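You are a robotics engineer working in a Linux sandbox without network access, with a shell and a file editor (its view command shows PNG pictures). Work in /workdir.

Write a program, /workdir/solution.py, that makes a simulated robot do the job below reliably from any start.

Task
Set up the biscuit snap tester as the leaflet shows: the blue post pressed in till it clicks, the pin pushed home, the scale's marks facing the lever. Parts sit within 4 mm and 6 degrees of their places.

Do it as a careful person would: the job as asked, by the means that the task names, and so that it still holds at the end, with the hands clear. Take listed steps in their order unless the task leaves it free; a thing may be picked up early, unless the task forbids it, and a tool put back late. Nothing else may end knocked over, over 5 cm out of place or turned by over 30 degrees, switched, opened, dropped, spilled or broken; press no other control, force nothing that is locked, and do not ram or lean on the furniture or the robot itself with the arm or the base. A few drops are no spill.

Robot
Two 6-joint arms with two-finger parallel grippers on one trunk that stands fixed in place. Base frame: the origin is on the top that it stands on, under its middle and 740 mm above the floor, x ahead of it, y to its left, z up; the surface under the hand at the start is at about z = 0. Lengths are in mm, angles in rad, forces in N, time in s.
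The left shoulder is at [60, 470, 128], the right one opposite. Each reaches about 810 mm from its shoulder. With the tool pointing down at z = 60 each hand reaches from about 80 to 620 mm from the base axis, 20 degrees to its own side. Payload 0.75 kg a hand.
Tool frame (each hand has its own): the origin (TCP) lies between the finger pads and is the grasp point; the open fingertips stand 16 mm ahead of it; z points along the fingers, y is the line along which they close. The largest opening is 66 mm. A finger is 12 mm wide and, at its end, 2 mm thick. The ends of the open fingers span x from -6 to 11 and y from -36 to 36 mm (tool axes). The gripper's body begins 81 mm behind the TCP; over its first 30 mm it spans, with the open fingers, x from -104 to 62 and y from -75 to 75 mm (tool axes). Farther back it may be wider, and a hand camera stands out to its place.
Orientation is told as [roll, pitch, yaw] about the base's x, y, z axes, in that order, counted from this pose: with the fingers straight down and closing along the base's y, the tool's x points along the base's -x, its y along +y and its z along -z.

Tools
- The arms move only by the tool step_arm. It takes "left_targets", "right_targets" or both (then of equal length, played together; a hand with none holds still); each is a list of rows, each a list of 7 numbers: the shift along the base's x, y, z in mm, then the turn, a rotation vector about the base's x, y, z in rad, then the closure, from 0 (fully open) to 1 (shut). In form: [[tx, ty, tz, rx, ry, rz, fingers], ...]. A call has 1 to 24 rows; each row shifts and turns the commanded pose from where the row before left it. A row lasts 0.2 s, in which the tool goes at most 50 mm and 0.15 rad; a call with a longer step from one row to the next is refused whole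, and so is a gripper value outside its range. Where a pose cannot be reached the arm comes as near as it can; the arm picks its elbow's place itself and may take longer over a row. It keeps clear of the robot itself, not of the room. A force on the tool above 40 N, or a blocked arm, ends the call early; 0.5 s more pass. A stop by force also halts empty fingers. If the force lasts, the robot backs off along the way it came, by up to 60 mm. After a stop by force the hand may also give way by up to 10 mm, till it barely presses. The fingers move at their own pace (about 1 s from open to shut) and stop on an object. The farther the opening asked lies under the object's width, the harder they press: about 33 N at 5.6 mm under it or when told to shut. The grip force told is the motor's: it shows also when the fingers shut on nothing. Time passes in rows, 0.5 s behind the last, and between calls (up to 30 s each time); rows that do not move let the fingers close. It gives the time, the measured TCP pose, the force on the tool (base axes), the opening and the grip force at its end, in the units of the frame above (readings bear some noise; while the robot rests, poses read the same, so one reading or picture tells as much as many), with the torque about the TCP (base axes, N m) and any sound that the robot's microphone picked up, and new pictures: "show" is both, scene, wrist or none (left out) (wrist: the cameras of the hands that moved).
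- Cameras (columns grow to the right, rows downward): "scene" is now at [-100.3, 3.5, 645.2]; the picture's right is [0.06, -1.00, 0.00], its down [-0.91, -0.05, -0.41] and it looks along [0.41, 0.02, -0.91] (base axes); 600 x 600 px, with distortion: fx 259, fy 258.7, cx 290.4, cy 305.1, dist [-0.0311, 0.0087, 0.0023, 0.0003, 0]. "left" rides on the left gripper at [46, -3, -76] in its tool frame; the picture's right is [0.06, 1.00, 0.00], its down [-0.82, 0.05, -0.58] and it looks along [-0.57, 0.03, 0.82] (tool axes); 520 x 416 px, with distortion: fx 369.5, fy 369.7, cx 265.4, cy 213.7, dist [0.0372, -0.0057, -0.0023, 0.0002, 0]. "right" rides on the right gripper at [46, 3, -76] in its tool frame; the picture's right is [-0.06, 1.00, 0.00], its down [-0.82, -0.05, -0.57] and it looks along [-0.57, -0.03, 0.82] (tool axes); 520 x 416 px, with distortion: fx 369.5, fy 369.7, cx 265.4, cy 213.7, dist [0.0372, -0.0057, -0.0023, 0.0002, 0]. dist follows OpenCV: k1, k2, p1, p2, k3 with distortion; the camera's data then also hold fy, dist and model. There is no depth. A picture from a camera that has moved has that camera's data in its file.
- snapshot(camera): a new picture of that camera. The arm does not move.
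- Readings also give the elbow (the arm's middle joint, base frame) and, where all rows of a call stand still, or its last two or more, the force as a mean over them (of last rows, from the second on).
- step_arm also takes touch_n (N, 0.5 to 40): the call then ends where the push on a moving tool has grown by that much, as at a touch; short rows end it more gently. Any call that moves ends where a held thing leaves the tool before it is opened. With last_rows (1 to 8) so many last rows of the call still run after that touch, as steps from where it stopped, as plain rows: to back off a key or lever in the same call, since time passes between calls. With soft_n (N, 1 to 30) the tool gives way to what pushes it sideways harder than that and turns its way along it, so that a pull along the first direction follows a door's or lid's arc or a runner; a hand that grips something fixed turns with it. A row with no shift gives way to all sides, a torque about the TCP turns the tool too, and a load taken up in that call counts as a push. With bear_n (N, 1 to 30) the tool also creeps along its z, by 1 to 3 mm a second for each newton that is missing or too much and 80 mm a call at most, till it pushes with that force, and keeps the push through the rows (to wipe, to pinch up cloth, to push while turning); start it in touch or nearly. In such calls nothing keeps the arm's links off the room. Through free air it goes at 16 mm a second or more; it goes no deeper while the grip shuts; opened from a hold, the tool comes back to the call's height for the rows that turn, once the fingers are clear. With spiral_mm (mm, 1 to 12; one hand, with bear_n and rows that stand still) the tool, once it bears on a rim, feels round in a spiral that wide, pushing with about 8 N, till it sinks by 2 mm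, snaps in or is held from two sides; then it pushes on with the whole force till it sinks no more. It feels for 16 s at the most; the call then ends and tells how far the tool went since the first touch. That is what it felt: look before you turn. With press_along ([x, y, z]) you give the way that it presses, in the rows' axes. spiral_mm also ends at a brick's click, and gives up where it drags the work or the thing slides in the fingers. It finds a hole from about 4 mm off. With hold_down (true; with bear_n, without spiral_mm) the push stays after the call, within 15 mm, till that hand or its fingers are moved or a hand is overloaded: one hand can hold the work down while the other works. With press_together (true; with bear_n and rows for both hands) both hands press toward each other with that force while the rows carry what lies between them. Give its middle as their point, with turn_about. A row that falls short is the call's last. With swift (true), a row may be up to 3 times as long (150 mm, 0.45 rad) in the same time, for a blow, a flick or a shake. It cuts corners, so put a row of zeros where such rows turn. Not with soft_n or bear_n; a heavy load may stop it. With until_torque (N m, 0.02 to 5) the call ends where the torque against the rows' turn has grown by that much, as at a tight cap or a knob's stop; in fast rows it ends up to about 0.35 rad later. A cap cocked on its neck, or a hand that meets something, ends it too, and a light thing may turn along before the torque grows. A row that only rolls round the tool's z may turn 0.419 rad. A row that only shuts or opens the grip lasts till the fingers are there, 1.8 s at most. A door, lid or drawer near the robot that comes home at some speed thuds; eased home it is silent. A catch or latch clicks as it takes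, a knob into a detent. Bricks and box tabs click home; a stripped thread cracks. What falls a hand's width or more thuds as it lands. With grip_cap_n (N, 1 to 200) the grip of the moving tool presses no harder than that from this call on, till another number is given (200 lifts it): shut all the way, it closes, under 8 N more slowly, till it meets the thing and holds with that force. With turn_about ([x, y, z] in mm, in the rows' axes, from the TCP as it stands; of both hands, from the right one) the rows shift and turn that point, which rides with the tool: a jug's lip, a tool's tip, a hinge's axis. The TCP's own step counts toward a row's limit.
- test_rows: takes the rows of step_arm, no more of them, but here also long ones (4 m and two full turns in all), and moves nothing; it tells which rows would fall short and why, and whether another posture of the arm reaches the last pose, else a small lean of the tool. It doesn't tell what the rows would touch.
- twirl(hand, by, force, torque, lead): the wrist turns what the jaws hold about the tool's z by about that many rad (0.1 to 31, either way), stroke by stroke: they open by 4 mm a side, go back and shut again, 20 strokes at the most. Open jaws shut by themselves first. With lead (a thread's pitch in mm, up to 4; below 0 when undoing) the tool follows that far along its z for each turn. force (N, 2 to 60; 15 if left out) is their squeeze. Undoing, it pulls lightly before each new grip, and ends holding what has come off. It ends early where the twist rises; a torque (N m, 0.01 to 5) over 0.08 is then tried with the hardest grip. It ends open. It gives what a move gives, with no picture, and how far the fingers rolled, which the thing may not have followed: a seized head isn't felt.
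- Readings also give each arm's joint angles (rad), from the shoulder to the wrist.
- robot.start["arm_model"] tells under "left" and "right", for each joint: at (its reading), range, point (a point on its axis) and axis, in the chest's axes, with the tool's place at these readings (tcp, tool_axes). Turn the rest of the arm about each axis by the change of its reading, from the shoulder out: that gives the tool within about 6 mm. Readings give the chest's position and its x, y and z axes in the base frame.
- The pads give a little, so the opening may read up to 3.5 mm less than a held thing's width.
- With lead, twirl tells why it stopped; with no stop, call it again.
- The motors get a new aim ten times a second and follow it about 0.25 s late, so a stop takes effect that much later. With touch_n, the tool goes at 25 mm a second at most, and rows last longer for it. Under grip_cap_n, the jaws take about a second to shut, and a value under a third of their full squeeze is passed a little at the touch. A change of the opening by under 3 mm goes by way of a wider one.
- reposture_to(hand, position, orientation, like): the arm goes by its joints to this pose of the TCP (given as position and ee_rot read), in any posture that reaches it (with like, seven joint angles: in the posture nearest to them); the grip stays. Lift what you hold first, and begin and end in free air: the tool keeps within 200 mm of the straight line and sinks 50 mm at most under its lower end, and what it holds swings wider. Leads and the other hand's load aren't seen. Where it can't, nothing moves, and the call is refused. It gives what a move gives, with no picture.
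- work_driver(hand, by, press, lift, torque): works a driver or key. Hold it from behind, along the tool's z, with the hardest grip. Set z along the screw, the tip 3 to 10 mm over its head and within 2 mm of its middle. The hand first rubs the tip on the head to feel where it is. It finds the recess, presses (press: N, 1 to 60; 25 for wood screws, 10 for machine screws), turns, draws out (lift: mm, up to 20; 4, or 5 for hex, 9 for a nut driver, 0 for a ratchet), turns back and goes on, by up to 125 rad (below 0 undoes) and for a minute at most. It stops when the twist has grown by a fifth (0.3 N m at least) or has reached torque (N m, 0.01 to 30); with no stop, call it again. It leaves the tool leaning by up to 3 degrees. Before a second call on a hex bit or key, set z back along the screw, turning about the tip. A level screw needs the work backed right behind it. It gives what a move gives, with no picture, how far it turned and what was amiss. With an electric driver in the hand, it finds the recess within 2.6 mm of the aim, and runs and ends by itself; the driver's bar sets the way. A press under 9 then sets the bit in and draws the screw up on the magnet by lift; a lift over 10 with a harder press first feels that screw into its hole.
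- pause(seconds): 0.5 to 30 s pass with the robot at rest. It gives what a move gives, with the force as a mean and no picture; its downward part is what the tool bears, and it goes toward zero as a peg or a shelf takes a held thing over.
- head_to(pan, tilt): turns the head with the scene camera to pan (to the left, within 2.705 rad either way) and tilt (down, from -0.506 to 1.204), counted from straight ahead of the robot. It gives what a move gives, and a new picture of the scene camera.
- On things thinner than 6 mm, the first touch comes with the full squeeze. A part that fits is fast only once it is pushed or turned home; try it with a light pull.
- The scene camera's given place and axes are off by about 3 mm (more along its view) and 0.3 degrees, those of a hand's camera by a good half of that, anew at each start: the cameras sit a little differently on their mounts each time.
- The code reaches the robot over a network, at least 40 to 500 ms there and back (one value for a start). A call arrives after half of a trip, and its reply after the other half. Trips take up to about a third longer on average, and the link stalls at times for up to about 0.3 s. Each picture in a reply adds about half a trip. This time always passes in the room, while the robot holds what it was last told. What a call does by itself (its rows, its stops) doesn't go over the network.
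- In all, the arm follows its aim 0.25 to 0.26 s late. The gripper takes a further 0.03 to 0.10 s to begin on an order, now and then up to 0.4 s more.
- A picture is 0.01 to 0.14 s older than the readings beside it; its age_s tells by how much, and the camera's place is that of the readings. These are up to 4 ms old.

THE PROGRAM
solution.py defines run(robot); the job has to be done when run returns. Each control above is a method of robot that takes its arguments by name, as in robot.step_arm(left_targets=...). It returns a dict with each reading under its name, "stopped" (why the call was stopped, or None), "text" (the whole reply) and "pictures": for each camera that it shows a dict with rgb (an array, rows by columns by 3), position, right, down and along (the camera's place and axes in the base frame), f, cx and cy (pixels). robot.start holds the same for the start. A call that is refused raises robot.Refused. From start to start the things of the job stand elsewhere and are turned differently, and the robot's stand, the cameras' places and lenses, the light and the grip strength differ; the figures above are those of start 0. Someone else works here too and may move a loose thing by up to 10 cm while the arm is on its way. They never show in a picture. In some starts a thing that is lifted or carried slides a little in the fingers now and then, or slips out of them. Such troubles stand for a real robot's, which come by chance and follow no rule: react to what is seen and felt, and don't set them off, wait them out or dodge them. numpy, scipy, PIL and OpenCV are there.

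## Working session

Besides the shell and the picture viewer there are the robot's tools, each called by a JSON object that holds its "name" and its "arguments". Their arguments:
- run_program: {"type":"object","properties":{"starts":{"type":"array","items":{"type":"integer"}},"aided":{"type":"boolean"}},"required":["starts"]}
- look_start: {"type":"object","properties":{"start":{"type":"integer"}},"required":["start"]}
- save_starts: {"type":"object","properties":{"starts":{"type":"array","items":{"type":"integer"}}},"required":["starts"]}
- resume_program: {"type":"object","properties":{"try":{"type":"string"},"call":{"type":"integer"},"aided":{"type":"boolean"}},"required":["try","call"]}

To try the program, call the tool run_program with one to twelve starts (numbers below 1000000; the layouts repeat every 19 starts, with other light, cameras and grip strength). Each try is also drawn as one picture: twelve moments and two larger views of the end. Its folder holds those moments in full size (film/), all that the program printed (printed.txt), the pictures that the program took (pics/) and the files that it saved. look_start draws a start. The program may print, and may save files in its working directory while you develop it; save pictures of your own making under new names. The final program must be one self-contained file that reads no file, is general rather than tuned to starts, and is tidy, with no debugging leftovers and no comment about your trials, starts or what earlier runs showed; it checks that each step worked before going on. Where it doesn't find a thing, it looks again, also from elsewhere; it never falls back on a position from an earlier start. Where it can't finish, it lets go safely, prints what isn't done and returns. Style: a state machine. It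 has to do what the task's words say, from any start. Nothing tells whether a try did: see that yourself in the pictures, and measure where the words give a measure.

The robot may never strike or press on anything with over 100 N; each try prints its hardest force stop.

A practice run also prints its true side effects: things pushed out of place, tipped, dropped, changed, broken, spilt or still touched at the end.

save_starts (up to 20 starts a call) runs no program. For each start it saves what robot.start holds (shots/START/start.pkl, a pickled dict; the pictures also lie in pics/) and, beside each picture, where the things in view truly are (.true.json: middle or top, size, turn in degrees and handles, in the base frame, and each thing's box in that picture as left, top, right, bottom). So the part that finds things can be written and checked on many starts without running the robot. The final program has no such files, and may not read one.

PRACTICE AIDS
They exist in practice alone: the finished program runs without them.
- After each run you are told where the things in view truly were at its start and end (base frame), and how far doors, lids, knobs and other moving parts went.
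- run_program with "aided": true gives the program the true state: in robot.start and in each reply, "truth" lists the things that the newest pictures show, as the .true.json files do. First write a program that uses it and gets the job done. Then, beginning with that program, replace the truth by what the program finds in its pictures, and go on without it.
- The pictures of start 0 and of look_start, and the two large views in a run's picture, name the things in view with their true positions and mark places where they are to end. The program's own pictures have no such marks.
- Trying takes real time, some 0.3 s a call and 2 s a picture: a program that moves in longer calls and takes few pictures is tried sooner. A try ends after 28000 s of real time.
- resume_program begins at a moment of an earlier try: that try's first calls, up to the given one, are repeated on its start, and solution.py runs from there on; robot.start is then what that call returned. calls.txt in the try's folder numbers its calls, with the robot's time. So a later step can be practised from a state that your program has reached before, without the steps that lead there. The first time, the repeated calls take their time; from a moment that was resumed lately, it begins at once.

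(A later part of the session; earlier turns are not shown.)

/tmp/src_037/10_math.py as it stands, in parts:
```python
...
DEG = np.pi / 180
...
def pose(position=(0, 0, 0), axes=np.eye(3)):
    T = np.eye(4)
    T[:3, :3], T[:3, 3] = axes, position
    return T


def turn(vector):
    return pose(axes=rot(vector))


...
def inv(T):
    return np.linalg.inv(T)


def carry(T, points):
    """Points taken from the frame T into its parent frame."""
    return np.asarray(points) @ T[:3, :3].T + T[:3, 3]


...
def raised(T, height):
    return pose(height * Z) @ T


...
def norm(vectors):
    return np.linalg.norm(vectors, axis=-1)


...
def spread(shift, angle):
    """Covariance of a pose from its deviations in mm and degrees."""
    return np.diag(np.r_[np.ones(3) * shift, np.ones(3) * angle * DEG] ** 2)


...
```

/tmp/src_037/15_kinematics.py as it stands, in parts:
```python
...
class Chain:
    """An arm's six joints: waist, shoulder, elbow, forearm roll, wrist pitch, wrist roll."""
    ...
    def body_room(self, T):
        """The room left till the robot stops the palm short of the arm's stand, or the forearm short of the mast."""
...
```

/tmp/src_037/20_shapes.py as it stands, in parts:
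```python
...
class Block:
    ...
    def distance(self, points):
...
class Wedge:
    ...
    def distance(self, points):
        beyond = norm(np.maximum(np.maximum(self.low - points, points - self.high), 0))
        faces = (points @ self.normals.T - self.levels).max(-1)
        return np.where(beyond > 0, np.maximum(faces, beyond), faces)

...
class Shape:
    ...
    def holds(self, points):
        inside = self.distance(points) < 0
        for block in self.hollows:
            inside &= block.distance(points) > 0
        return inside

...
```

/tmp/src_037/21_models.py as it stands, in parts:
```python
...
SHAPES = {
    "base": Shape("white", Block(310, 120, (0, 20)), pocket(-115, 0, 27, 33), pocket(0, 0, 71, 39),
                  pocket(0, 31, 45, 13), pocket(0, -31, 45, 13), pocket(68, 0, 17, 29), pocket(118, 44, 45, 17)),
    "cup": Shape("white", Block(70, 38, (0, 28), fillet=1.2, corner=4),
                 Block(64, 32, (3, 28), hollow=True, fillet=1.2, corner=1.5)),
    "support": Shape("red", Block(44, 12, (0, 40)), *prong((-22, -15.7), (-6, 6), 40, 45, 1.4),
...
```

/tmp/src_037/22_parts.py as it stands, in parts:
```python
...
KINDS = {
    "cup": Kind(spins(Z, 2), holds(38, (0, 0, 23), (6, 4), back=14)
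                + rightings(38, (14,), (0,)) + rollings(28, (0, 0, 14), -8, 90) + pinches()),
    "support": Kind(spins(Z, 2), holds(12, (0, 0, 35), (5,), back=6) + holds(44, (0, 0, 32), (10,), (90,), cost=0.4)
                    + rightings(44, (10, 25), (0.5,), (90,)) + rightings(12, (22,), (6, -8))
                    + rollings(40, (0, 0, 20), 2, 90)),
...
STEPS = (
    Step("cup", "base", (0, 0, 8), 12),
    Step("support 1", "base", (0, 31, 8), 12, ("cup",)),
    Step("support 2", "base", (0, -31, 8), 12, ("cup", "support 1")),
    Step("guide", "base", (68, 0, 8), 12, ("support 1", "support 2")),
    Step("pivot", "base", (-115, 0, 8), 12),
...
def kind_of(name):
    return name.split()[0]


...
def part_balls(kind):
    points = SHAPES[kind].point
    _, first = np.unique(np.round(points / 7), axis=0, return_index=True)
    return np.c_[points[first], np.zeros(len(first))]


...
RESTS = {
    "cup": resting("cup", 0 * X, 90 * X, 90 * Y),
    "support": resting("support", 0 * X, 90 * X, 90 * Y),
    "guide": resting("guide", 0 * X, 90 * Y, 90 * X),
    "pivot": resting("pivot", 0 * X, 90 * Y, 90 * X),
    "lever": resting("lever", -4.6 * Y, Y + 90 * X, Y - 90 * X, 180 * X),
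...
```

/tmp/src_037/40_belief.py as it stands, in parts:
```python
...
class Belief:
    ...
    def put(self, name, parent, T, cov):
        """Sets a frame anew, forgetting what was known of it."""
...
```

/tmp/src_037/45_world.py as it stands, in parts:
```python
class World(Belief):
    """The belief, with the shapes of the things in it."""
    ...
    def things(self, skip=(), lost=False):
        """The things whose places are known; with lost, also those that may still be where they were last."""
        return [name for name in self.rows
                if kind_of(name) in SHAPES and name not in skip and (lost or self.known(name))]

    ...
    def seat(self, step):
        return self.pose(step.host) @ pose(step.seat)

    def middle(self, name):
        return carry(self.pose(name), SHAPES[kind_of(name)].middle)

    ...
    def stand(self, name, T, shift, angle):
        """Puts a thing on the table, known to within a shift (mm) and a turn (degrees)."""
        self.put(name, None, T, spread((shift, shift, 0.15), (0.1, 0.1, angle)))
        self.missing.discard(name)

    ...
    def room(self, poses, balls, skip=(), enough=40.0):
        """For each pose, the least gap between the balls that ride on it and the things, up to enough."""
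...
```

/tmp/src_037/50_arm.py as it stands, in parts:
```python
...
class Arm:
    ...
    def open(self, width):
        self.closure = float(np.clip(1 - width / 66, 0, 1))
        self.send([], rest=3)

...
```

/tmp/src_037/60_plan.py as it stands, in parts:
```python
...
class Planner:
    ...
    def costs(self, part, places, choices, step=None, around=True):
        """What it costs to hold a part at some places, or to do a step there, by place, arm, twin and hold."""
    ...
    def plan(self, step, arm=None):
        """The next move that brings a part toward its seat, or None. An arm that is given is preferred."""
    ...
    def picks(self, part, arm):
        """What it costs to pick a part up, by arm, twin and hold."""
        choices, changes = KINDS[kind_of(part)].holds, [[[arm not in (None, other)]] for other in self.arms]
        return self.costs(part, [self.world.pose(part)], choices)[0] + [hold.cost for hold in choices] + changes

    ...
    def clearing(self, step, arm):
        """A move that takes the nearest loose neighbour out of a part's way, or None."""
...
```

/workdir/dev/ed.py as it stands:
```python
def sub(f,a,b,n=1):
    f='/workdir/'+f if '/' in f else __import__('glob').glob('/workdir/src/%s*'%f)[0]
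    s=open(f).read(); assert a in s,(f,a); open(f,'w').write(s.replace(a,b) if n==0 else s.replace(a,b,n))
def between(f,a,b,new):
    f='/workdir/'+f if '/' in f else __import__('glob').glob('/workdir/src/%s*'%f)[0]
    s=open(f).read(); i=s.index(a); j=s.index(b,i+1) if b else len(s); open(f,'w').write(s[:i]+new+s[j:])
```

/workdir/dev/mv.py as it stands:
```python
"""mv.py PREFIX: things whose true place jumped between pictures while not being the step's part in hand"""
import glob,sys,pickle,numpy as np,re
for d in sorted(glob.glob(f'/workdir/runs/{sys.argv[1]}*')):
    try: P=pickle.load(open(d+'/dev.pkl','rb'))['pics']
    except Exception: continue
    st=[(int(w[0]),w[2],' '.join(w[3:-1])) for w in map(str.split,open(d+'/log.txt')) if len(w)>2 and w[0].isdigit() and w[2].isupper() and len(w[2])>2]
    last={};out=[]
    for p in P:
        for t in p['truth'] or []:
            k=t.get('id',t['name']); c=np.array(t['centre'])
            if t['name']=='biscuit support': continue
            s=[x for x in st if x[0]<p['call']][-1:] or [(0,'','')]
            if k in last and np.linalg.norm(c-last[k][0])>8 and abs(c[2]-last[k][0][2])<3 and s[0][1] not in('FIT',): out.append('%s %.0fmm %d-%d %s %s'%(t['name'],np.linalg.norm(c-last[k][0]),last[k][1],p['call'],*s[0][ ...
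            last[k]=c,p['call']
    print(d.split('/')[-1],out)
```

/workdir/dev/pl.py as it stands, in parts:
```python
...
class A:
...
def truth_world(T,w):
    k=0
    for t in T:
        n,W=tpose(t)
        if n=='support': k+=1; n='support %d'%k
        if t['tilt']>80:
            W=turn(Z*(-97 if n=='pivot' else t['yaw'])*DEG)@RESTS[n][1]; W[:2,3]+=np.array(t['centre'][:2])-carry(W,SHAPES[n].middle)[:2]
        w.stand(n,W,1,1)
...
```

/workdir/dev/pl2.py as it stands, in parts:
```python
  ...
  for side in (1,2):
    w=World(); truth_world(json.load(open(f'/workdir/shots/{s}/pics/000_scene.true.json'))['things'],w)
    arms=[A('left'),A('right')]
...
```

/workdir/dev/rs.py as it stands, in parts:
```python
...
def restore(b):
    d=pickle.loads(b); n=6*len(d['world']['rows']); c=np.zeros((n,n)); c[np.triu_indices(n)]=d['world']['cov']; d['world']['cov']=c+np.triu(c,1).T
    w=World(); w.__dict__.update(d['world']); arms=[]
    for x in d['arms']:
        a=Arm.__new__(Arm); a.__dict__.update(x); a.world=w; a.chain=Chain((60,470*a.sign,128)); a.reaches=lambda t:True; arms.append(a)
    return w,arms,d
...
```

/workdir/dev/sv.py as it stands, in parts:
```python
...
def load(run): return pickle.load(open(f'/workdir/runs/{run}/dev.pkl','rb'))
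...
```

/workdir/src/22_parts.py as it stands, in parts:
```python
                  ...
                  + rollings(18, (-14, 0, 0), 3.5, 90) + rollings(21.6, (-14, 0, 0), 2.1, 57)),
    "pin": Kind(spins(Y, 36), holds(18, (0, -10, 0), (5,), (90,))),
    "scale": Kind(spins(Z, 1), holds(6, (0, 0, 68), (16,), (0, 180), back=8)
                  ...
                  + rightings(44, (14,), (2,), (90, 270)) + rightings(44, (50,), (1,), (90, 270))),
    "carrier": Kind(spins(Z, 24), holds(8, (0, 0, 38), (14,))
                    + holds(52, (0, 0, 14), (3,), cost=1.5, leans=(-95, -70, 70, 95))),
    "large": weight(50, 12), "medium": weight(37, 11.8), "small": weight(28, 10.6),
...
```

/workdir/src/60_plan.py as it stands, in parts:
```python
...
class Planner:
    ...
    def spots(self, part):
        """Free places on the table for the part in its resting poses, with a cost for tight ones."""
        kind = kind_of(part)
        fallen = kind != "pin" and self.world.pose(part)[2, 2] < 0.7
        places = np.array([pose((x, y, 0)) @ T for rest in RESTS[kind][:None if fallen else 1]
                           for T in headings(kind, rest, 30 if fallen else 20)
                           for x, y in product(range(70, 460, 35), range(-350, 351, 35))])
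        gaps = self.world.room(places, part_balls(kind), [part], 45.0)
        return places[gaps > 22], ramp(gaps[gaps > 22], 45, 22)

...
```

```bash
cd /workdir && cat dev/sv.py dev/rs.py dev/lib.py dev/foot.py
```

```text
"""sv.py RUN see# see# ... -> pics/m.png"""
from lib import *
def load(run): return pickle.load(open(f'/workdir/runs/{run}/dev.pkl','rb'))
def getpic(D,no):
    p=dict(D['pics'][no]); p['rgb']=cv2.imdecode(p['rgb'],1)[...,::-1]; return p
def scr(s): return [(SHAPES[a] if isinstance(a,str) else fingers(a),b,c) for a,b,c in s['screens']]
if __name__=='__main__':
    ims=[];lab=[];sc=1.2;crop=None
    for a in sys.argv[1:]:
        if 'start' in a: D=load(a); continue
        if a[0]=='z': sc=float(a[1:]); crop=(620,500); continue
        if a[0]=='p': p=getpic(D,int(a[1:])); ims.append(draw(p["rgb"],[],sc=sc if sc<1.2 else 1.2,rot180=p['cam']!='scene')); lab.append(a); continue
        s=D['sees'][int(a)]; p=getpic(D,s['no']); pic=Picture(p); sh=SHAPES[kind_of(s['name'])]
        if s.get('riders'): sh=Shape(sh.colour,*sh.solids,*sh.hollows,*[b.moved(t,SHAPES[k].colour) for k,t in s['riders'] for b in SHAPES[k].solids+SHAPES[k].hollows])
        m=Match(pic,sh,s['T'],s['T'],spread(.001,.001),scr(s),(.7,))
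        ims.append(draw(p['rgb'],[m],sc=sc,crop=crop,rot180=p['cam']!='scene')); lab.append('%s %s %.2f'%(a,s['name'],s['score']))
    sheet(ims,3 if len(ims)!=4 else 2,labels=lab)
"""rs.py [plan] [show] RUNGLOB[:pNo,pNo] [kinds]: re-run the searches after drops (and the planner) offline"""
from sv import *
import re as _re
from multiprocessing import Pool
def restore(b):
    d=pickle.loads(b); n=6*len(d['world']['rows']); c=np.zeros((n,n)); c[np.triu_indices(n)]=d['world']['cov']; d['world']['cov']=c+np.triu(c,1).T
    w=World(); w.__dict__.update(d['world']); arms=[]
    for x in d['arms']:
        a=Arm.__new__(Arm); a.__dict__.update(x); a.world=w; a.chain=Chain((60,470*a.sign,128)); a.reaches=lambda t:True; arms.append(a)
    return w,arms,d
_b=Search.best
def _best(s,*a): r=_b(s,*a); s.r=r; return r
Search.best=_best
def cases(run):
    out=[]; fresh=False
    for l in open(f'/workdir/runs/{run}/log.txt'):
        if 'RECOVER' in l: fresh=True; rec=int(l.split()[0])
        m=_re.search(r'^ *(\d+) .*search p(\d+) (.*?) (True|False) (\S+)',l)
        if m and 'rec' in locals(): out.append((run,int(m[2]),m[3],int(m[1]),rec,fresh,m[5])); fresh=False
    return out
DS={}
def setup(c):
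    run,no,name,call,rec,fresh,old=c
    if run not in DS: DS.clear(); DS[run]=load(run),pickle.load(open(f'/workdir/runs/{run}/states.pkl','rb'))
    D,S=DS[run]; p=getpic(D,no)
    w,arms,d=restore([b for n,s,b in S if n==rec and s=='RECOVER'][0]); arm=arms[d['arm']]
    if arm.load: w.attach(arm.load,None); arm.load=None
    w.lose(name)
    if p['cam']=='scene': w.drive['head']=camera_pose(p); si=Sight(w,'scene',p)
    else:
        arm=arms[p['cam']=='right']; mv=[m for m in D['moves'] if m['n']<=call and m['side']==arm.side][-1]
        w.fade(arm.side,np.exp(-0.01-1.5*norm(mv['q']-arm.q)),arm.FLEX); arm.q=mv['q']; arm.width=66
        for node,axis,angle in zip(arm.nodes,Chain.AXES,arm.q): w.drive[node]=turn(axis*angle)
        si=Sight(w,arm.camera,p,[(fingers(66),w.pose(arm.side,arm.camera),1.0)])
    return w,arms,si,p
def one(c):
    run,no,name,call,rec,fresh,old=c; w,arms,si,p=setup(c); t=time.process_time(); se=Search(si); ok=se.find(name); T0=w.pose(name); ok and si.sees_turned(name); turned=norm(offset(w.pose(name),T0)[3:])/DEG; turned>1 and (setattr(se.r,'match',si.find(name,())),si.see(name)); T=w.pose(name)
    txt='%s p%d %s %s %.2f (was %s) %.1fs'%(run[4:].replace('start',''),no,name,ok,se.r.merit,old,time.process_time()-t)
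    if ok:
        txt+=' TURNED %.0f %.2f'%(turned,se.r.match.merit) if turned>1 else ''; txt+=' sh%.2f%s'%(se.r.match.share,'L'*bool(np.any(se.r.leeway))+'H'*(se.r.guess is None))+' z%.0f up%s low %.1f'%(T[2,3],T[2,:3],lowest(T,part_balls(kind_of(name))))
        if 'plan' in sys.argv:
            t=time.process_time(); m=Planner(w,arms).plan([s for s in STEPS if s.part==name][0])
            txt+=' NOPLAN' if m is None else ' plan %s w%.0f c%.1f %s'%(getattr(getattr(m,'step',None),'part',''),m.hold.width,m.hold.cost,'relay' if m.spot is not None else '')
            txt+=' %.0fs'%(time.process_time()-t)
    im=draw(p['rgb'],[se.r.match] if se.r.match else [],sc=2,crop=(400,330),rot180=p['cam']!='scene').resize((400,330)) if 'show' in sys.argv else None
    return txt,im
def chosen():
    C=[]
    kinds=[a for a in sys.argv[1:] if a in KINDS]
    for a in sys.argv[1:]:
        if a[0]=='0':
            g,_,nos=a.partition(':')
            for d in sorted(glob.glob('/workdir/runs/'+g)):
                C+=[c for c in cases(os.path.basename(d)) if (str(c[1]) in nos.split(',') if nos else c[5]) and kind_of(c[2]) in (kinds or KINDS)]
    return C
if __name__=='__main__':
    cv2.setNumThreads(1); ims=[];lab=[]
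    for t,im in Pool(2).imap(one,chosen(),3): print(t,flush=True); ims.append(im); lab.append(t[:40])
    if 'show' in sys.argv: sheet(ims,4,labels=lab)
import glob,os,pickle,sys,time
import numpy as np
from PIL import Image, ImageDraw
for _f in sorted(glob.glob('/workdir/src/*.py')): exec(compile(open(_f).read(),_f,'exec'))
np.set_printoptions(precision=2,suppress=True,linewidth=200)
TN={'tester base':'base','guide post':'guide','biscuit support':'support','crumb cup':'cup','scale plate':'scale','finger biscuit':'biscuit','lever arm':'lever','pivot pin':'pin','weight carrier':'carrier','large weight':'large','medium weight':'medium','small weight':'small','pivot post':'pivot','leaflet':'leaflet','lever holder':'holder','biscuit rest':'rest'}
def tpose(t):
    n=TN[t['name']]; R=rot(Z*t['yaw']*DEG)
    off={'lever':[0,0,-6],'pin':[0,11,0]}.get(n,[0,0,t['size'][2]/2])
    p=np.array(t['centre'])-R@off
    if n not in('lever','pin') and t['tilt']==0: p[2]=t['foot_top_z'][0]
    return n,pose(p,R)
def campose(p):
    R=np.array([p['right'],p['down'],p['along']]).T; u,_,v=np.linalg.svd(R)
    return pose(p['position'],u@v)
def draw(rgb,ms,sc=3,crop=None,rot180=True,gamma=.7):
    a=(255*(np.clip(rgb,0,255)/255.)**gamma).astype(np.uint8)
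    im=Image.fromarray(a).resize((int(a.shape[1]*sc),int(a.shape[0]*sc)),Image.BICUBIC); d=ImageDraw.Draw(im); P=[]
    for m in ms:
        o=getattr(m,'outline',m)
        if not hasattr(o,'local'): continue
        px=o.picture.project(carry(m.T,o.local)); P.append(px)
        for k,(u,v) in enumerate((px+.5)*sc-.5):
            ok=m.hits[k]>.4 if hasattr(m,'hits') else True
            d.rectangle([u-.5,v-.5,u+.5,v+.5],fill=(0,255,255) if ok else (255,0,255))
    if crop and P:
        P=np.concatenate(P); c=(P.min(0)+P.max(0))/2*sc; im=im.crop((int(c[0]-crop[0]/2),int(c[1]-crop[1]/2),int(c[0]-crop[0]/2)+crop[0],int(c[1]-crop[1]/2)+crop[1]))
    return im.rotate(180) if rot180 else im
def sheet(ims,cols,out='/workdir/pics/m.png',labels=None):
    w=max(i.width for i in ims);h=max(i.height for i in ims)
    M=Image.new('RGB',(w*min(cols,len(ims)),h*((len(ims)+cols-1)//cols)))
    for j,im in enumerate(ims):
        M.paste(im,((j%cols)*w,(j//cols)*h))
        if labels: ImageDraw.Draw(M).text(((j%cols)*w+2,(j//cols)*h+2),str(labels[j]),fill=(255,255,0))
    M.save(out)

# ======== dev footer
import pickle, time, traceback, sys
np.set_printoptions(precision=1,suppress=True,linewidth=200)
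TN={'tester base':'base','guide post':'guide','biscuit support':'support','crumb cup':'cup','scale plate':'scale','finger biscuit':'biscuit','lever arm':'lever','pivot pin':'pin','weight carrier':'carrier','large weight':'large','medium weight':'medium','small weight':'small','pivot post':'pivot','leaflet':'leaflet','lever holder':'holder','biscuit rest':'rest'}
def tpose(t):
    n=TN[t['name']]; R=rot(Z*t['yaw']*DEG)
    off={'lever':[0,0,-6],'pin':[0,11,0]}.get(n,[0,0,t['size'][2]/2])
    p=np.array(t['centre'])-R@off
    if n not in('lever','pin') and t['tilt']==0: p[2]=t['foot_top_z'][0]
    return n,pose(p,R)
class DEV: free=True; log=None; n=0; clock=0; pics=[]; sees=[]; moves=[]; job=None; truth=None; states=[]; replies=[]
def L(*a): print('%4d %5.0f'%(DEV.n,DEV.clock),*a,file=DEV.log); DEV.log.flush()
def dd(e): return np.r_[e[:3],e[3:]/DEG]
class Spy:
    def __init__(s,r): s.r=r; s.start=r.start; s.Refused=r.Refused; s.keep(r.start)
    def keep(s,r):
        r2=dict(r); r2['pictures']={}
        for c,p in (r.get('pictures') or {}).items():
            p['no']=len(DEV.pics); q=dict(p); q['rgb']=cv2.imencode('.jpg',np.asarray(p['rgb'])[...,2::-1],[cv2.IMWRITE_JPEG_QUALITY,97,cv2.IMWRITE_JPEG_SAMPLING_FACTOR,cv2.IMWRITE_JPEG_SAMPLING_FACTOR_444])[1]; q['call']=DEV.n; q['cam']=c; q['truth']=r.get('truth'); DEV.pics.append(q)
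            DEV.truth=r.get('truth')
    def __getattr__(s,k):
        def f(**kw):
            try: r=getattr(s.r,k)(**kw)
            except s.Refused as e: L('  !! REFUSED',k,e,kw); raise
            DEV.n+=1; DEV.clock=r.get('clock',DEV.clock); s.keep(r)
            extra={a:b for a,b in r.items() if a not in s.start and 'mean force' not in a and 'allow a turn' not in a and 'stops so far' not in a and 'hardest' not in a and a!='truth'}
            odd=[l for l in r['text'].split('\n') if l.split(':')[0] not in r]
            if extra or odd or r.get('stopped'): L('  !!',k,r.get('stopped'),extra,odd)
            return r
        return f
def wrap(cls,name):
    def deco(g):
        f=getattr(cls,name); setattr(cls,name,lambda s,*a,**k: g(f,s,*a,**k))
    return deco
@wrap(Sight,'__init__')
def _(f,s,world,camera,data,*a,**k): f(s,world,camera,data,*a,**k); s.no=data['no']
@wrap(Sight,'find')
def _(f,s,name,riders,slack=0):
    prior=s.world.pose(name,s.camera); t=time.process_time(); keep=[]; g=globals()['match']
    def spy(*a,**k): keep.append(a); return g(*a,**k)
    globals()['match']=spy
    try: m=f(s,name,riders,slack)
    finally: globals()['match']=g
    R=np.kron(np.eye(2),prior[:3,:3].T); kinds={id(v):k for k,v in SHAPES.items()}
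    DEV.sees.append(dict(no=s.no,name=name,riders=[(kind_of(r),s.world.pose(r,name)[:3,3]) for r in riders],prior=prior,cov=keep[0][3],T=m.T,score=m.score,parent=s.world.parent[name],screens=[(kinds.get(id(a),round(2*a.solids[0].low[1])),b,c) for a,b,c in keep[0][4]]))
    L('   see#%d p%d'%(len(DEV.sees)-1,s.no),name+'+'*len(riders),'wide' if np.ndim(slack) else '','sc %.2f sur %.0f len %.0f'%(m.score,m.surprise,m.length),dd(R@offset(m.T,prior)),'%.1fs'%(time.process_time()-t)); return m
@wrap(Search,'best')
def _(f,s,name): r=f(s,name); s.merit=r.merit; return r
@wrap(Search,'find')
def _(f,s,name):
    t=time.process_time(); r=f(s,name); T=s.world.pose(name)
    L('   search p%d'%s.sight.no,name,r,'%.2f'%s.merit,T[:3,3] if r else '','up %.2f'%T[2,2],'%.1fs'%(time.process_time()-t)); return r
@wrap(Sight,'sees_band')
def _(f,s): r=f(s); L('   band',r); return r
@wrap(Arm,'trim')
def _(f,s,tip,goal,tol,*a,**k):
    n=DEV.n; R=np.kron(np.eye(2),goal[:3,:3].T); e0=dd(R@offset(s.pose@tip,goal)); r=f(s,tip,goal,tol,*a,**k)
    L('  trim %d calls %.1f'%(DEV.n-n,r),e0,'->',dd(R@offset(s.pose@tip,goal))); return r
@wrap(Arm,'press')
def _(f,s,*a,**k):
    DEV.free=False
    try: return f(s,*a,**k)
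    finally: DEV.free=True
@wrap(Fitting,'go')
def _(f,s,*a,**k):
    DEV.free=False
    try: return f(s,*a,**k)
    finally: DEV.free=True
@wrap(Arm,'follow')
def _(f,s,path,pace=1.0,**k):
    q0,o0,free=s.q,s.order,DEV.free; f(s,path,pace,**k)
    DEV.moves.append(dict(n=DEV.n,side=s.side,q0=q0,o0=o0,edges=s.leads(s.q),pace=pace,path=np.array(path),q=s.q,o=s.order,free=free,load=s.load,force=s.reply.get(s.side+'_mean force')))
    j=DEV.job
    if not free: L('  push',(path[-1]-q0)*1e3,'miss',(s.q-path[-1])*1e3,'F',s.reply.get(s.side+'_mean force'),'at',dd(Fitting(s,j.step).error()) if s.load and j.move.spot is None else s.pose[:3,3])
@wrap(Arm,'shut')
def _(f,s,*a): f(s,*a); L('  shut',s.width,s.reply[s.side+'_gripper_force'])
@wrap(Arm,'open')
def _(f,s,w,*a): f(s,w,*a); L('  open %.1f'%w,s.width)
def hook(st):
    @wrap(Job,st.name.lower())
    def _(f,s):
        L(st.name,s.step.part if s.step else '',s.arm.side if s.arm else '')
        r=s.robot; s.robot=None
        for a in s.arms: a.robot=None; a.reply={k:v for k,v in a.reply.items() if k!='pictures'}
        if st.name in('CHOOSE','FIT','FINISH','GRASP','RECOVER','CHECK'): DEV.states.append((DEV.n,st.name,dump(s)))
        s.robot=r
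        for a in s.arms: a.robot=r
        out=f(s)
        if st.name in('CHOOSE','APPROACH') and s.move and out.name in('APPROACH','GRASP'):
            T=s.world.pose(s.part)@s.move.hold.T; L('  plan',s.part,s.move.arm.side,'w',s.move.hold.width,'lean %.0f cost %.1f'%(np.arctan2(-T[2,0],-T[2,2])/DEG,s.move.hold.cost),T[:3,3],'spot',None if s.move.spot is None else s.move.spot[:3,3])
        if st.name=='CALIBRATE': L('  cal',np.array([offset(s.world.local[n],l)[3:]@a for n,l,a in zip(s.arm.nodes,s.arm.chain.links,Chain.AXES)])/DEG,offset(s.world.local[s.arm.nodes[0]],s.arm.chain.links[0])[:3])
        if st.name=='CHECK' and s.move.spot is None: L('  seat',dd(offset(s.world.pose(s.part,s.step.host),pose(s.step.seat))))
        return out
def dump(j):
    w=dict(j.world.__dict__); w['cov']=w['cov'].astype(np.float64)[np.triu_indices(len(w['cov']))]
    d={k:v for k,v in j.__dict__.items() if k not in('robot','world','arms','planner','step','goal','move','arm')}
    return pickle.dumps(dict(world=w,job=d,arms=[{k:v for k,v in a.__dict__.items() if k not in('robot','world','chain')} for a in j.arms],step=STEPS.index(j.step) if j.step else None,arm=j.arms.index(j.arm) if j.arm else None,move=j.move and (j.move.hold.T,j.move.hold.width,j.move.spot)))
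def restore(j,b):
    d=pickle.loads(b); n=6*len(d['world']['rows']); c=np.zeros((n,n)); c[np.triu_indices(n)]=d['world']['cov']; d['world']['cov']=c+np.triu(c,1).T
    j.world.__dict__.update(d['world']); j.__dict__.update(d['job'])
    for a,x in zip(j.arms,d['arms']): a.__dict__.update(x)
    j.step=None if d['step'] is None else STEPS[d['step']]; j.arm=None if d['arm'] is None else j.arms[d['arm']]
    j.move=d['move'] and Move(j.step,j.arm,Hold(d['move'][0],d['move'][1],0),d['move'][2]); j.goal=next(s for s in STEPS if s.part not in j.done)
def truth_survey(s):
    for a in s.arms: a.park()
    r=s.robot.head_to(pan=0,tilt=1.0); rng=np.random.default_rng(DEV.n); sup=[n for n in('support 1','support 2') if n not in s.done]
    for t in r['truth']:
        if t['name'] not in TN: continue
        n,W=tpose(t)
        if n=='support':
            if t['foot_top_z'][0]>3 or not sup: continue
            n=sup.pop(0)
        if n in s.done or (n=='base' and s.world.known('base')): continue
        s.world.stand(n,nudge(W,rng.standard_normal(6)*[2,2,0,0,0,(.5 if n in('base','lever','holder','leaflet') else 4)*DEG]),3,1 if n in('base','lever','holder') else 5)
    s.surveyed=s.scale_read=True; s.places=[]
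    return State.CHOOSE
if OPT.get('truth'): Job.survey=truth_survey
for _st in State:
    if _st is not State.END: hook(_st)
def run(robot):
    DEV.log=open('log.txt','w'); t0=time.time()
    try:
        spy=Spy(robot)
        if 'multi' in OPT: OPT.update(min(OPT['multi'],key=lambda m:abs(m['clock']-robot.start['clock']))); print('resumed',OPT['n'],OPT['clock'],robot.start['clock'])
        if 'state' in OPT: spy.start=dict(spy.start,pictures={c:dict(right=X,down=Y,along=Z,position=Z) for c in('left','right')})
        j=DEV.job=Job(spy)
        if 'state' in OPT:
            import base64,zlib
            restore(j,zlib.decompress(base64.b64decode(OPT['state']))); DEV.n=OPT['n']; j.run(State[OPT['name']])
        else: j.run()
    except Exception: traceback.print_exc(file=sys.stdout); L(traceback.format_exc())
    finally:
        pickle.dump(dict(pics=DEV.pics,sees=DEV.sees,moves=DEV.moves),open('dev.pkl','wb')); pickle.dump(DEV.states,open('states.pkl','wb'))
        print('calls',DEV.n,'pics',len(DEV.pics),'sim',DEV.clock,'cpu %.0f real %.0f'%(time.process_time(),time.time()-t0))
```

```bash
cd /workdir/dev && export OMP_NUM_THREADS=1 OPENBLAS_NUM_THREADS=1 && python3 sv.py z0.9 037_start134 p103 p104 p105 p108 037_start127 p83 p84
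```

```text
(no output)
```

View /workdir/pics/m.png

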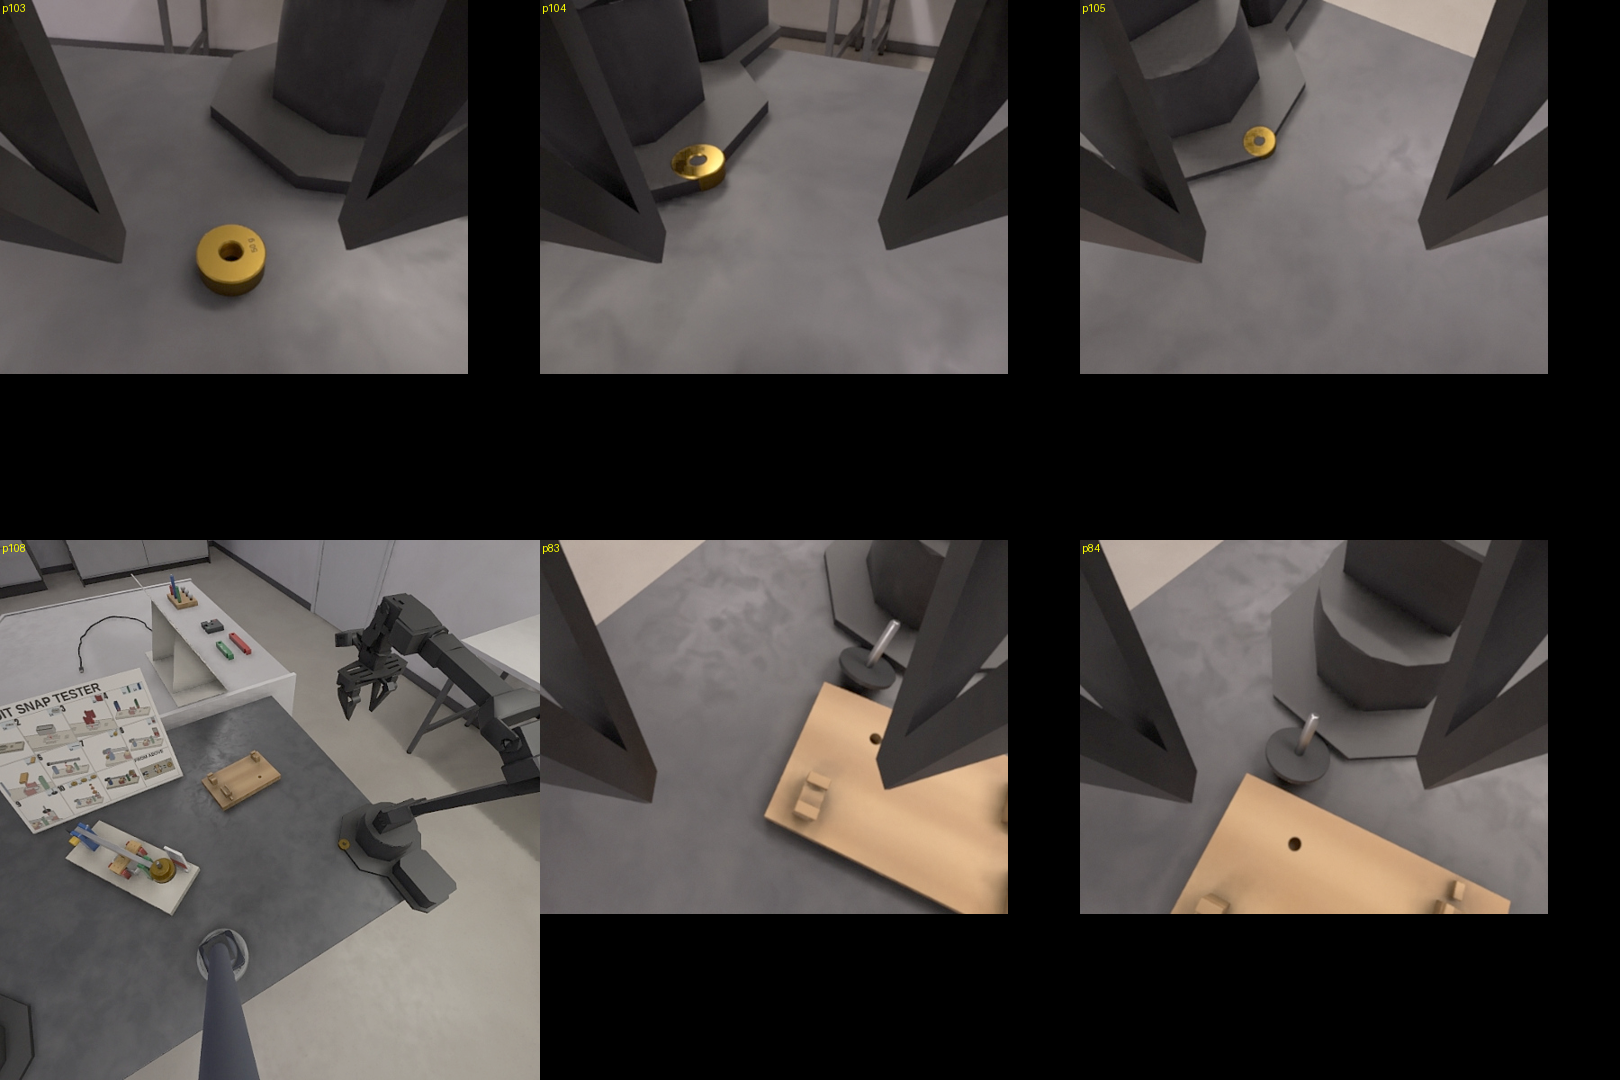

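```bash
cd /workdir && cat dev/pl.py; cat dev/xb.py; grep -h "fall short" runs/0[23]*/log.txt | cut -c1-330 | awk '{$1="";$2="";print}' | sort | uniq -c | sort -rn | head -12; python3 dev/mv.py 020 2>&1 | head -20
```

```text
from lib import *
import json
class A:
    def reaches(s,t): return s.chain.body_room(t)>0
    def __init__(s,side): s.side=side; s.camera=side+' camera'; s.chain=Chain((60,470 if side=='left' else -470,128))
def truth_world(T,w):
    k=0
    for t in T:
        n,W=tpose(t)
        if n=='support': k+=1; n='support %d'%k
        if t['tilt']>80:
            W=turn(Z*(-97 if n=='pivot' else t['yaw'])*DEG)@RESTS[n][1]; W[:2,3]+=np.array(t['centre'][:2])-carry(W,SHAPES[n].middle)[:2]
        w.stand(n,W,1,1)
if __name__=='__main__':
  for s in (map(int,sys.argv[1:]) if len(sys.argv)>1 else range(19)):
    w=World(); truth_world(json.load(open(f'shots/{s}/pics/000_scene.true.json'))['things'],w)
    arms=[A('left'),A('right')]
    for a in arms: w.put('stand '+a.side,None,pose(a.chain.shoulder*[1,1,0]),spread(0,0))
    w.put('left',None,np.eye(4),spread(0,0)); w.put('left camera','left',pose((46,0,-76),np.array([[0,1,0],[-.82,0,-.572],[-.572,0,.82]]).T),spread(0,0))
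    P=Planner(w,arms); out=[]; t0=time.time()
    for st in STEPS:
        txt=st.part[:3]+':'
        for i in range(4):
            m=P.plan(st)
            if m is None: txt+='NONE'; break
            T=w.pose(st.part)@m.hold.T; lean=np.arctan2(-T[2,0],-T[2,2])/DEG
            qp=m.arm.chain.joints(T)[2]; txt+='%s%.0f(%.1f)'%(m.arm.side[0].upper(),lean,m.hold.cost)+('p%.2f'%qp if qp<.8 else '')
            if m.spot is None:
                c=P.costs(st.part,[w.seat(st)],[m.hold],st)[0,arms.index(m.arm),:,0]; tw=KINDS[kind_of(st.part)].twins[c.argmin()]
                vis=P.outlook((pose(w.seat(st)[:3,:3]@st.way*-(st.depth+10))@w.seat(st)@tw@m.hold.T)[None],m.hold,st)[0]; qq=m.arm.chain.joints(w.seat(st)@tw@m.hold.T); txt+='v%d e%.2f'%(vis/100,qq[2]); break
            w.stand(st.part,m.spot,1,1); txt+='>[%d,%d]'%tuple(m.spot[:2,3])
        w.put(st.part,st.host,pose(st.seat),spread(1,1))
        if m is None or i or m.hold.cost>2.5 or vis<400 or qq[2]<1.0 or qp<.8: out.append(txt)
    print(s,'%.0fs'%(time.time()-t0),' '.join(out))

def run(robot):
    DEV.log=open('log.txt','w'); w=World(); a=Arm(robot,w,'left'); b=Arm(robot,w,'right'); b.park()
    rng=np.random.default_rng(int(robot.start['pictures']['scene']['f']*1000)); out=[]; t0=time.time()
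    a.follow([a.chain.joints(pose((280,300,260),DOWN))])
    while time.time()-t0<240:
        k=rng.random()
        c,r,an=((60,470),rng.uniform(80,270),rng.uniform(-2,1)) if k<.65 else ((0,0),rng.uniform(60,220),rng.uniform(-.8,1.9))
        R=rot(Z*rng.uniform(0,6.28))@DOWN@rot(-Y*rng.uniform(-45,45)*DEG)
        Ts=np.array([pose((c[0]+r*np.cos(an),c[1]+r*np.sin(an),z),R) for z in np.linspace(220,20,19)])
        ok=np.isfinite(a.chain.strain(Ts))
        if ok.sum()<4: continue
        i=ok.argmax(); j=i+(np.r_[ok[i:],False]).argmin(); Ts=Ts[i:j]
        P=[a.chain.tool(q) for q in np.linspace(a.order,a.chain.joints(Ts[0]),7)]+list(Ts[1:])
        rows=[[*offset(q,p).tolist(),.3] for p,q in zip(P,P[1:])]
        try: r=robot.test_rows(left_targets=rows); out.append((Ts,r['text']))
        except robot.Refused as e: out.append((Ts,'REF '+str(e)))
    pickle.dump(out,open('body.pkl','wb')); print(len(out))
      2   !! test_rows None {'right hand would fall short': "row 5, 6 (row 5: the arm would meet the robot's body; short by 11.0 mm and 0.0 rad; no clear posture reaches the last pose from here)"} []
      2   !! test_rows None {'right hand would fall short': "row 11, 12 (row 11: the arm would meet the robot's body; short by 8.0 mm and 0.0 rad; no clear posture reaches the last pose from here; it does with the tool turned by [0.384, 0.297, -0.175] rad about the base axes)"} []
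      2   !! test_rows None {'right hand would fall short': "row 11, 12 (row 11: the arm would meet the robot's body; short by 11.0 mm and 0.0 rad; no clear posture reaches the last pose from here)"} []
      1   !! test_rows None {'right hand would fall short': 'row 9, 10 (row 9: the arm would meet the other arm; short by 45.0 mm and 0.0 rad; no clear posture reaches the last pose from here; it does with the tool turned by [-0.122, -0.227, -0.017] rad about the base axes)'} []
      1   !! test_rows None {'right hand would fall short': "row 9 (row 9: the arm would meet the robot's body; short by 40.0 mm and 0.0 rad; no clear posture reaches the last pose from here; it does with the tool turned by [-0.262, -0.017, 0.0] rad about the base axes)"} []
      1   !! test_rows None {'right hand would fall short': "row 9 (row 9: the arm would meet the robot's body; short by 32.0 mm and 0.0 rad; no clear posture reaches the last pose from here; it does with the tool turned by [-0.017, 0.262, -0.052] rad about the base axes)"} []
      1   !! test_rows None {'right hand would fall short': "row 8, 9 (row 8: the arm would meet the robot's body; short by 34.0 mm and 0.0 rad; no clear posture reaches the last pose from here)"} []
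      1   !! test_rows None {'right hand would fall short': "row 8, 9 (row 8: the arm would meet the robot's body; short by 32.0 mm and 0.0 rad; no clear posture reaches the last pose from here)"} []
      1   !! test_rows None {'right hand would fall short': "row 8, 9 (row 8: the arm would meet the robot's body; short by 30.0 mm and 0.0 rad; no clear posture reaches the last pose from here)"} []
      1   !! test_rows None {'right hand would fall short': "row 8, 9 (row 8: the arm would meet the robot's body; short by 29.0 mm and 0.0 rad; no clear posture reaches the last pose from here)"} []
      1   !! test_rows None {'right hand would fall short': "row 7, 8 (row 7: the arm would meet the robot's body; short by 33.0 mm and 0.0 rad; no clear posture reaches the last pose from here; it does with the tool turned by [-0.506, -0.035, 0.157] rad about the base axes)"} []
      1   !! test_rows None {'right hand would fall short': "row 7, 8 (row 7: the arm would meet the robot's body; short by 32.0 mm and 0.0 rad; no clear posture reaches the last pose from here; it does with the tool turned by [-0.506, -0.035, 0.157] rad about the base axes)"} []
020_start38 []
020_start39 []
020_start40 ['medium weight 70mm 376-379 APPROACH medium']
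020_start41 []
020_start42 []
020_start43 []
020_start44 []
020_start45 []
020_start46 []
020_start47 []
020_start51 []
020_start52 []
```

```bash
cd /workdir && export OMP_NUM_THREADS=1 OPENBLAS_NUM_THREADS=1 && cat > dev/mc.py <<'E'
"""mc.py move|drop [N] [full]: how often a displaced part has no hold"""
from pl import *
from multiprocessing import Pool
from collections import Counter
_s=Chain.strain
Chain.strain=lambda s,T: np.where(s.body_room(T)>-3,_s(s,T),np.inf)
mode=sys.argv[1]; N=int(sys.argv[2]) if len(sys.argv)>2 else 10
def setup(s):
    w=World(); truth_world(json.load(open(f'/workdir/shots/{s}/pics/000_scene.true.json'))['things'],w)
    arms=[A('left'),A('right')]
    for a in arms: w.put('stand '+a.side,None,pose(a.chain.shoulder*[1,1,0]),spread(0,0))
    w.put('left',None,np.eye(4),spread(0,0)); w.put('left camera','left',pose((46,0,-76),np.array([[0,1,0],[-.82,0,-.572],[-.572,0,.82]]).T),spread(0,0))
    return w,arms,Planner(w,arms)
def one(s):
    w,arms,P=setup(s); rng=np.random.default_rng(s); out=[]
    for st in STEPS:
        k=kind_of(st.part); T0=w.pose(st.part).copy(); m0=w.middle(st.part)*(1,1,0)
        for i in range(N*(mode=='drop' or k not in('lever','pin','biscuit'))):
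            a=rng.uniform(0,6.28); way=np.r_[np.cos(a),np.sin(a),0]; r=0
            if mode=='move': T=pose(way*rng.uniform(50,100))@T0; skip=['stand left','stand right']
            else:
                r=rng.integers(min(len(RESTS[k]),3)); r=1 if k=='carrier' and r==0 else r; T=turn(Z*rng.uniform(0,6.28))@RESTS[k][r]; skip=[]
                T=pose(m0+(w.seat(st)[:3,3]*(1,1,0)-m0)*rng.uniform(0,1)**2+way*rng.uniform(0,50)-carry(T,SHAPES[k].middle)*(1,1,0))@T
            if w.room(T,part_balls(k),[st.part]+skip)<(3 if mode=='move' else 0): continue
            if min(norm((T[:3,3]-x.chain.shoulder)[:2]) for x in arms)<80+SHAPES[k].high[0]: continue
            w.stand(st.part,T,1,1); w.strayed={st.part}
            ok=(P.plan(st) is not None) if 'full' in sys.argv else (np.isfinite(P.picks(st.part,None).min()) or P.clearing(st,None) is not None)
            near=min(w.things([st.part]),key=lambda n:SHAPES[kind_of(n)].distance(carry(inv(w.pose(n)),w.middle(st.part))))
            out.append((s,k,r,ok,near,float(SHAPES[kind_of(near)].distance(carry(inv(w.pose(near)),w.middle(st.part)))),w.middle(st.part)[:2].round()))
        w.strayed=set(); w.put(st.part,st.host,pose(st.seat),spread(1,1))
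    return out
if __name__=='__main__':
    R=sum(Pool(2).map(one,range(19)),[]); bad=[r for r in R if not r[3]]
    print(len(bad),'of',len(R)); print(Counter(r[4] for r in bad)); A_=Counter((r[1],r[2]) for r in R); print({'%s%d'%k:'%d/%d'%(v,A_[k]) for k,v in sorted(Counter((r[1],r[2]) for r in bad).items())})
    if 'v' in sys.argv:
        for r in bad: print(r[0],r[1],r[2],r[4],'%.0f'%r[5],r[6])
E
cd dev; time python3 mc.py move 12 v; time python3 mc.py drop 14
```

```text
18 of 1853
Counter({'stand right': 11, 'stand left': 6, 'leaflet': 1})
{'carrier0': '4/187', 'large0': '2/173', 'medium0': '2/194', 'pivot0': '1/190', 'scale0': '1/205', 'small0': '3/186', 'support0': '5/358'}
0 support 0 stand left 2 [ 99. 372.]
0 support 0 stand left 2 [ 87. 369.]
1 support 0 leaflet 68 [666. 390.]
2 large 0 stand right 10 [  93. -358.]
2 large 0 stand right 6 [ 168. -443.]
5 carrier 0 stand right 9 [ 141. -542.]
5 medium 0 stand right 2 [ 155. -421.]
6 small 0 stand right 11 [ 171. -438.]
6 small 0 stand right -4 [ 149. -422.]
6 small 0 stand right 3 [ 160. -429.]
12 carrier 0 stand right 8 [  98. -366.]
12 carrier 0 stand right 9 [ 148. -405.]
13 carrier 0 stand right 8 [ 162. -502.]
15 pivot 0 stand left 24 [144. 416.]
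17 support 0 stand left 5 [157. 520.]
17 support 0 stand left 2 [155. 431.]
17 scale 0 stand left 30 [ 65. 363.]
17 medium 0 stand right -1 [  99. -370.]
62 of 2071
Counter({'base': 21, 'holder': 14, 'rest': 6, 'leaflet': 6, 'carrier': 6, 'medium': 5, 'large': 2, 'stand left': 1, 'stand right': 1})
{'biscuit0': '7/143', 'cup1': '1/52', 'lever0': '1/32', 'pin0': '1/65', 'pin1': '50/68', 'scale2': '1/61', 'small1': '1/78'}
real	2m6.209s
user	4m8.748s
sys	0m0.556s

real	1m44.085s
user	3m23.459s
sys	0m0.344s
```

```bash
cd /workdir/dev && export OMP_NUM_THREADS=1 OPENBLAS_NUM_THREADS=1 && time timeout 570 python3 mc.py drop 3 full v | grep -v " pin 1 "
```

```text
real	9m30.021s
user	0m0.543s
sys	0m0.067s
```

```bash
cd /workdir && export OMP_NUM_THREADS=1 OPENBLAS_NUM_THREADS=1
cat > /tmp/e17.py <<'E'
import sys; sys.path.insert(0,'/workdir/dev')
from ed import *
sub('60','''fallen = kind != "pin" and self.world.pose(part)[2, 2] < 0.7''','''fallen = kind != "pin" and self.world.pose(part)[2, 2] < (0.95 if part in self.world.strayed else 0.7)''')
E
python3 /tmp/e17.py; dev/rq plan 037_start127:83,84
cat > /tmp/e18.py <<'E'
import sys; sys.path.insert(0,'/workdir/dev')
from ed import *
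sub('22','''holds(8, (0, 0, 38), (14,))
''','''holds(8, (0, 0, 38), (14,)) + holds(8, (0, 0, 33), (9,), cost=1.5, leans=(55, 70, 80))
''')
sub('22','''holds(18, (0, -10, 0), (5,), (90,))),''','''holds(18, (0, -10, 0), (5,), (90,)) + holds(18, (0, -6, 0), (4,), (90,), 0, 1.5, (45,))),''')
E
python3 /tmp/e18.py; dev/rq plan 037_start127:83,84; awk 'length>120{print FILENAME": "FNR}' src/*.py
```

```text
127 p83 carrier T .81 (was .82) 1.5s sh.94 z2 up[. .48 .88] plan carrier w52 c8.6 relay 8s
127 p84 carrier T .76 (was .76) 10.4s sh.95 z2 up[-. .48 .88] plan carrier w52 c8.6 relay 8s
127 p83 carrier T .81 (was .82) 1.6s sh.94 z2 up[. .48 .88] plan carrier w52 c8.6 relay 10s
127 p84 carrier T .76 (was .76) 10.1s sh.95 z2 up[-. .48 .88] plan carrier w52 c8.6 relay 10s
```

```bash
cd /workdir/dev && export OMP_NUM_THREADS=1 OPENBLAS_NUM_THREADS=1 && cat > /tmp/t127.py <<'E'
import sys; sys.path.insert(0,'/workdir/dev')
from rs import *
S=pickle.load(open('/workdir/runs/037_start127/states.pkl','rb'))
w,arms,d=restore([b for n,s,b in S if n==348 and s=='CHOOSE'][0])
for a in arms: a.reaches=(lambda a:lambda t:a.chain.body_room(raised(t,-5))>0)(a)
P=Planner(w,arms); c=P.picks('carrier',None); K=KINDS['carrier']
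for k,h in enumerate(K.holds):
    if np.isfinite(c[1,:,k]).any():
        for t in np.where(np.isfinite(c[1,:,k]))[0]:
            T=w.pose('carrier')@K.twins[t]@h.T; print(k,h.width,t,'%.1f body %.0f lean %.0f'%(c[1,t,k],arms[1].chain.body_room(T),np.arctan2(-T[2,0],-T[2,2])/DEG))
t=time.time(); m=P.plan(STEPS[9]); print(time.time()-t, m and (m.hold.width,m.hold.cost,m.spot))
E
python3 /tmp/t127.py
```

```text
16 52 5 4.6 body 10 lean -42
9.353242635726929 (52, np.float64(8.611891692955071), array([[   1.  ,    0.  ,    0.  ,  420.  ],
       [   0.  ,    0.88,   -0.48, -350.  ],
       [   0.  ,    0.48,    0.88,    1.91],
       [   0.  ,    0.  ,    0.  ,    1.  ]]))
```

```bash
cd /workdir/dev && export OMP_NUM_THREADS=1 OPENBLAS_NUM_THREADS=1 && cat > /tmp/t127b.py <<'E'
import sys; sys.path.insert(0,'/workdir/dev'); sys.argv=['x','drop']
from mc import *
H={'std':holds(8,(0,0,38),(14,)),'rim':holds(52,(0,0,14),(3,),leans=(-95,-70,70,95))}
for l in (-80,-70,-55,55,70,80): H[l]=holds(8,(0,0,38),(9,),leans=(l,))
rng=np.random.default_rng(0); R=[]
for s in range(19):
    w,arms,P=setup(s)
    for st in STEPS[:9]: w.put(st.part,st.host,pose(st.seat),spread(1,1))
    m0=w.middle('carrier')*(1,1,0)
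    for i in range(25):
        a=rng.uniform(0,6.28); T=pose(m0+rng.uniform(0,60)*np.r_[np.cos(a),np.sin(a),0])@turn(Z*rng.uniform(0,6.28))@RESTS['carrier'][1]
        if w.room(T,part_balls('carrier'),['carrier'])<0: continue
        w.stand('carrier',T,1,1)
        if np.isfinite(P.costs('carrier',[T],H['std']).min()): R.append(None); continue
        R.append([k for k,h in H.items() if np.isfinite(P.costs('carrier',[T],h).min())]); print(s,T[:2,3],R[-1])
print(len(R))
E
python3 /tmp/t127b.py
```

```text
0 [ 608.35 -184.77] ['rim', -80, -70, -55, 70, 80]
0 [ 602.67 -177.3 ] ['rim', -80, -70, -55, 70, 80]
3 [ 125.09 -347.19] ['rim', -80, -70, 70]
3 [ 135.44 -340.79] ['rim', -80, -70, -55, 55, 70]
5 [ 183.65 -544.68] ['rim', -80, -70]
12 [ 208.45 -404.65] ['rim', -80, -70, -55]
12 [ 192.76 -388.29] ['rim', -80, -70, -55, 55, 70, 80]
12 [ 194.35 -416.84] ['rim', -80, -70]
13 [ 198.43 -459.47] ['rim', -80, -70, 70, 80]
15 [ 207.81 -464.3 ] ['rim', -80, -70, -55, 55, 70, 80]
15 [ 196.19 -469.13] ['rim', -80, -70, -55, 55, 70, 80]
15 [ 197.4  -444.01] ['rim', -80, -70, 70, 80]
428
```

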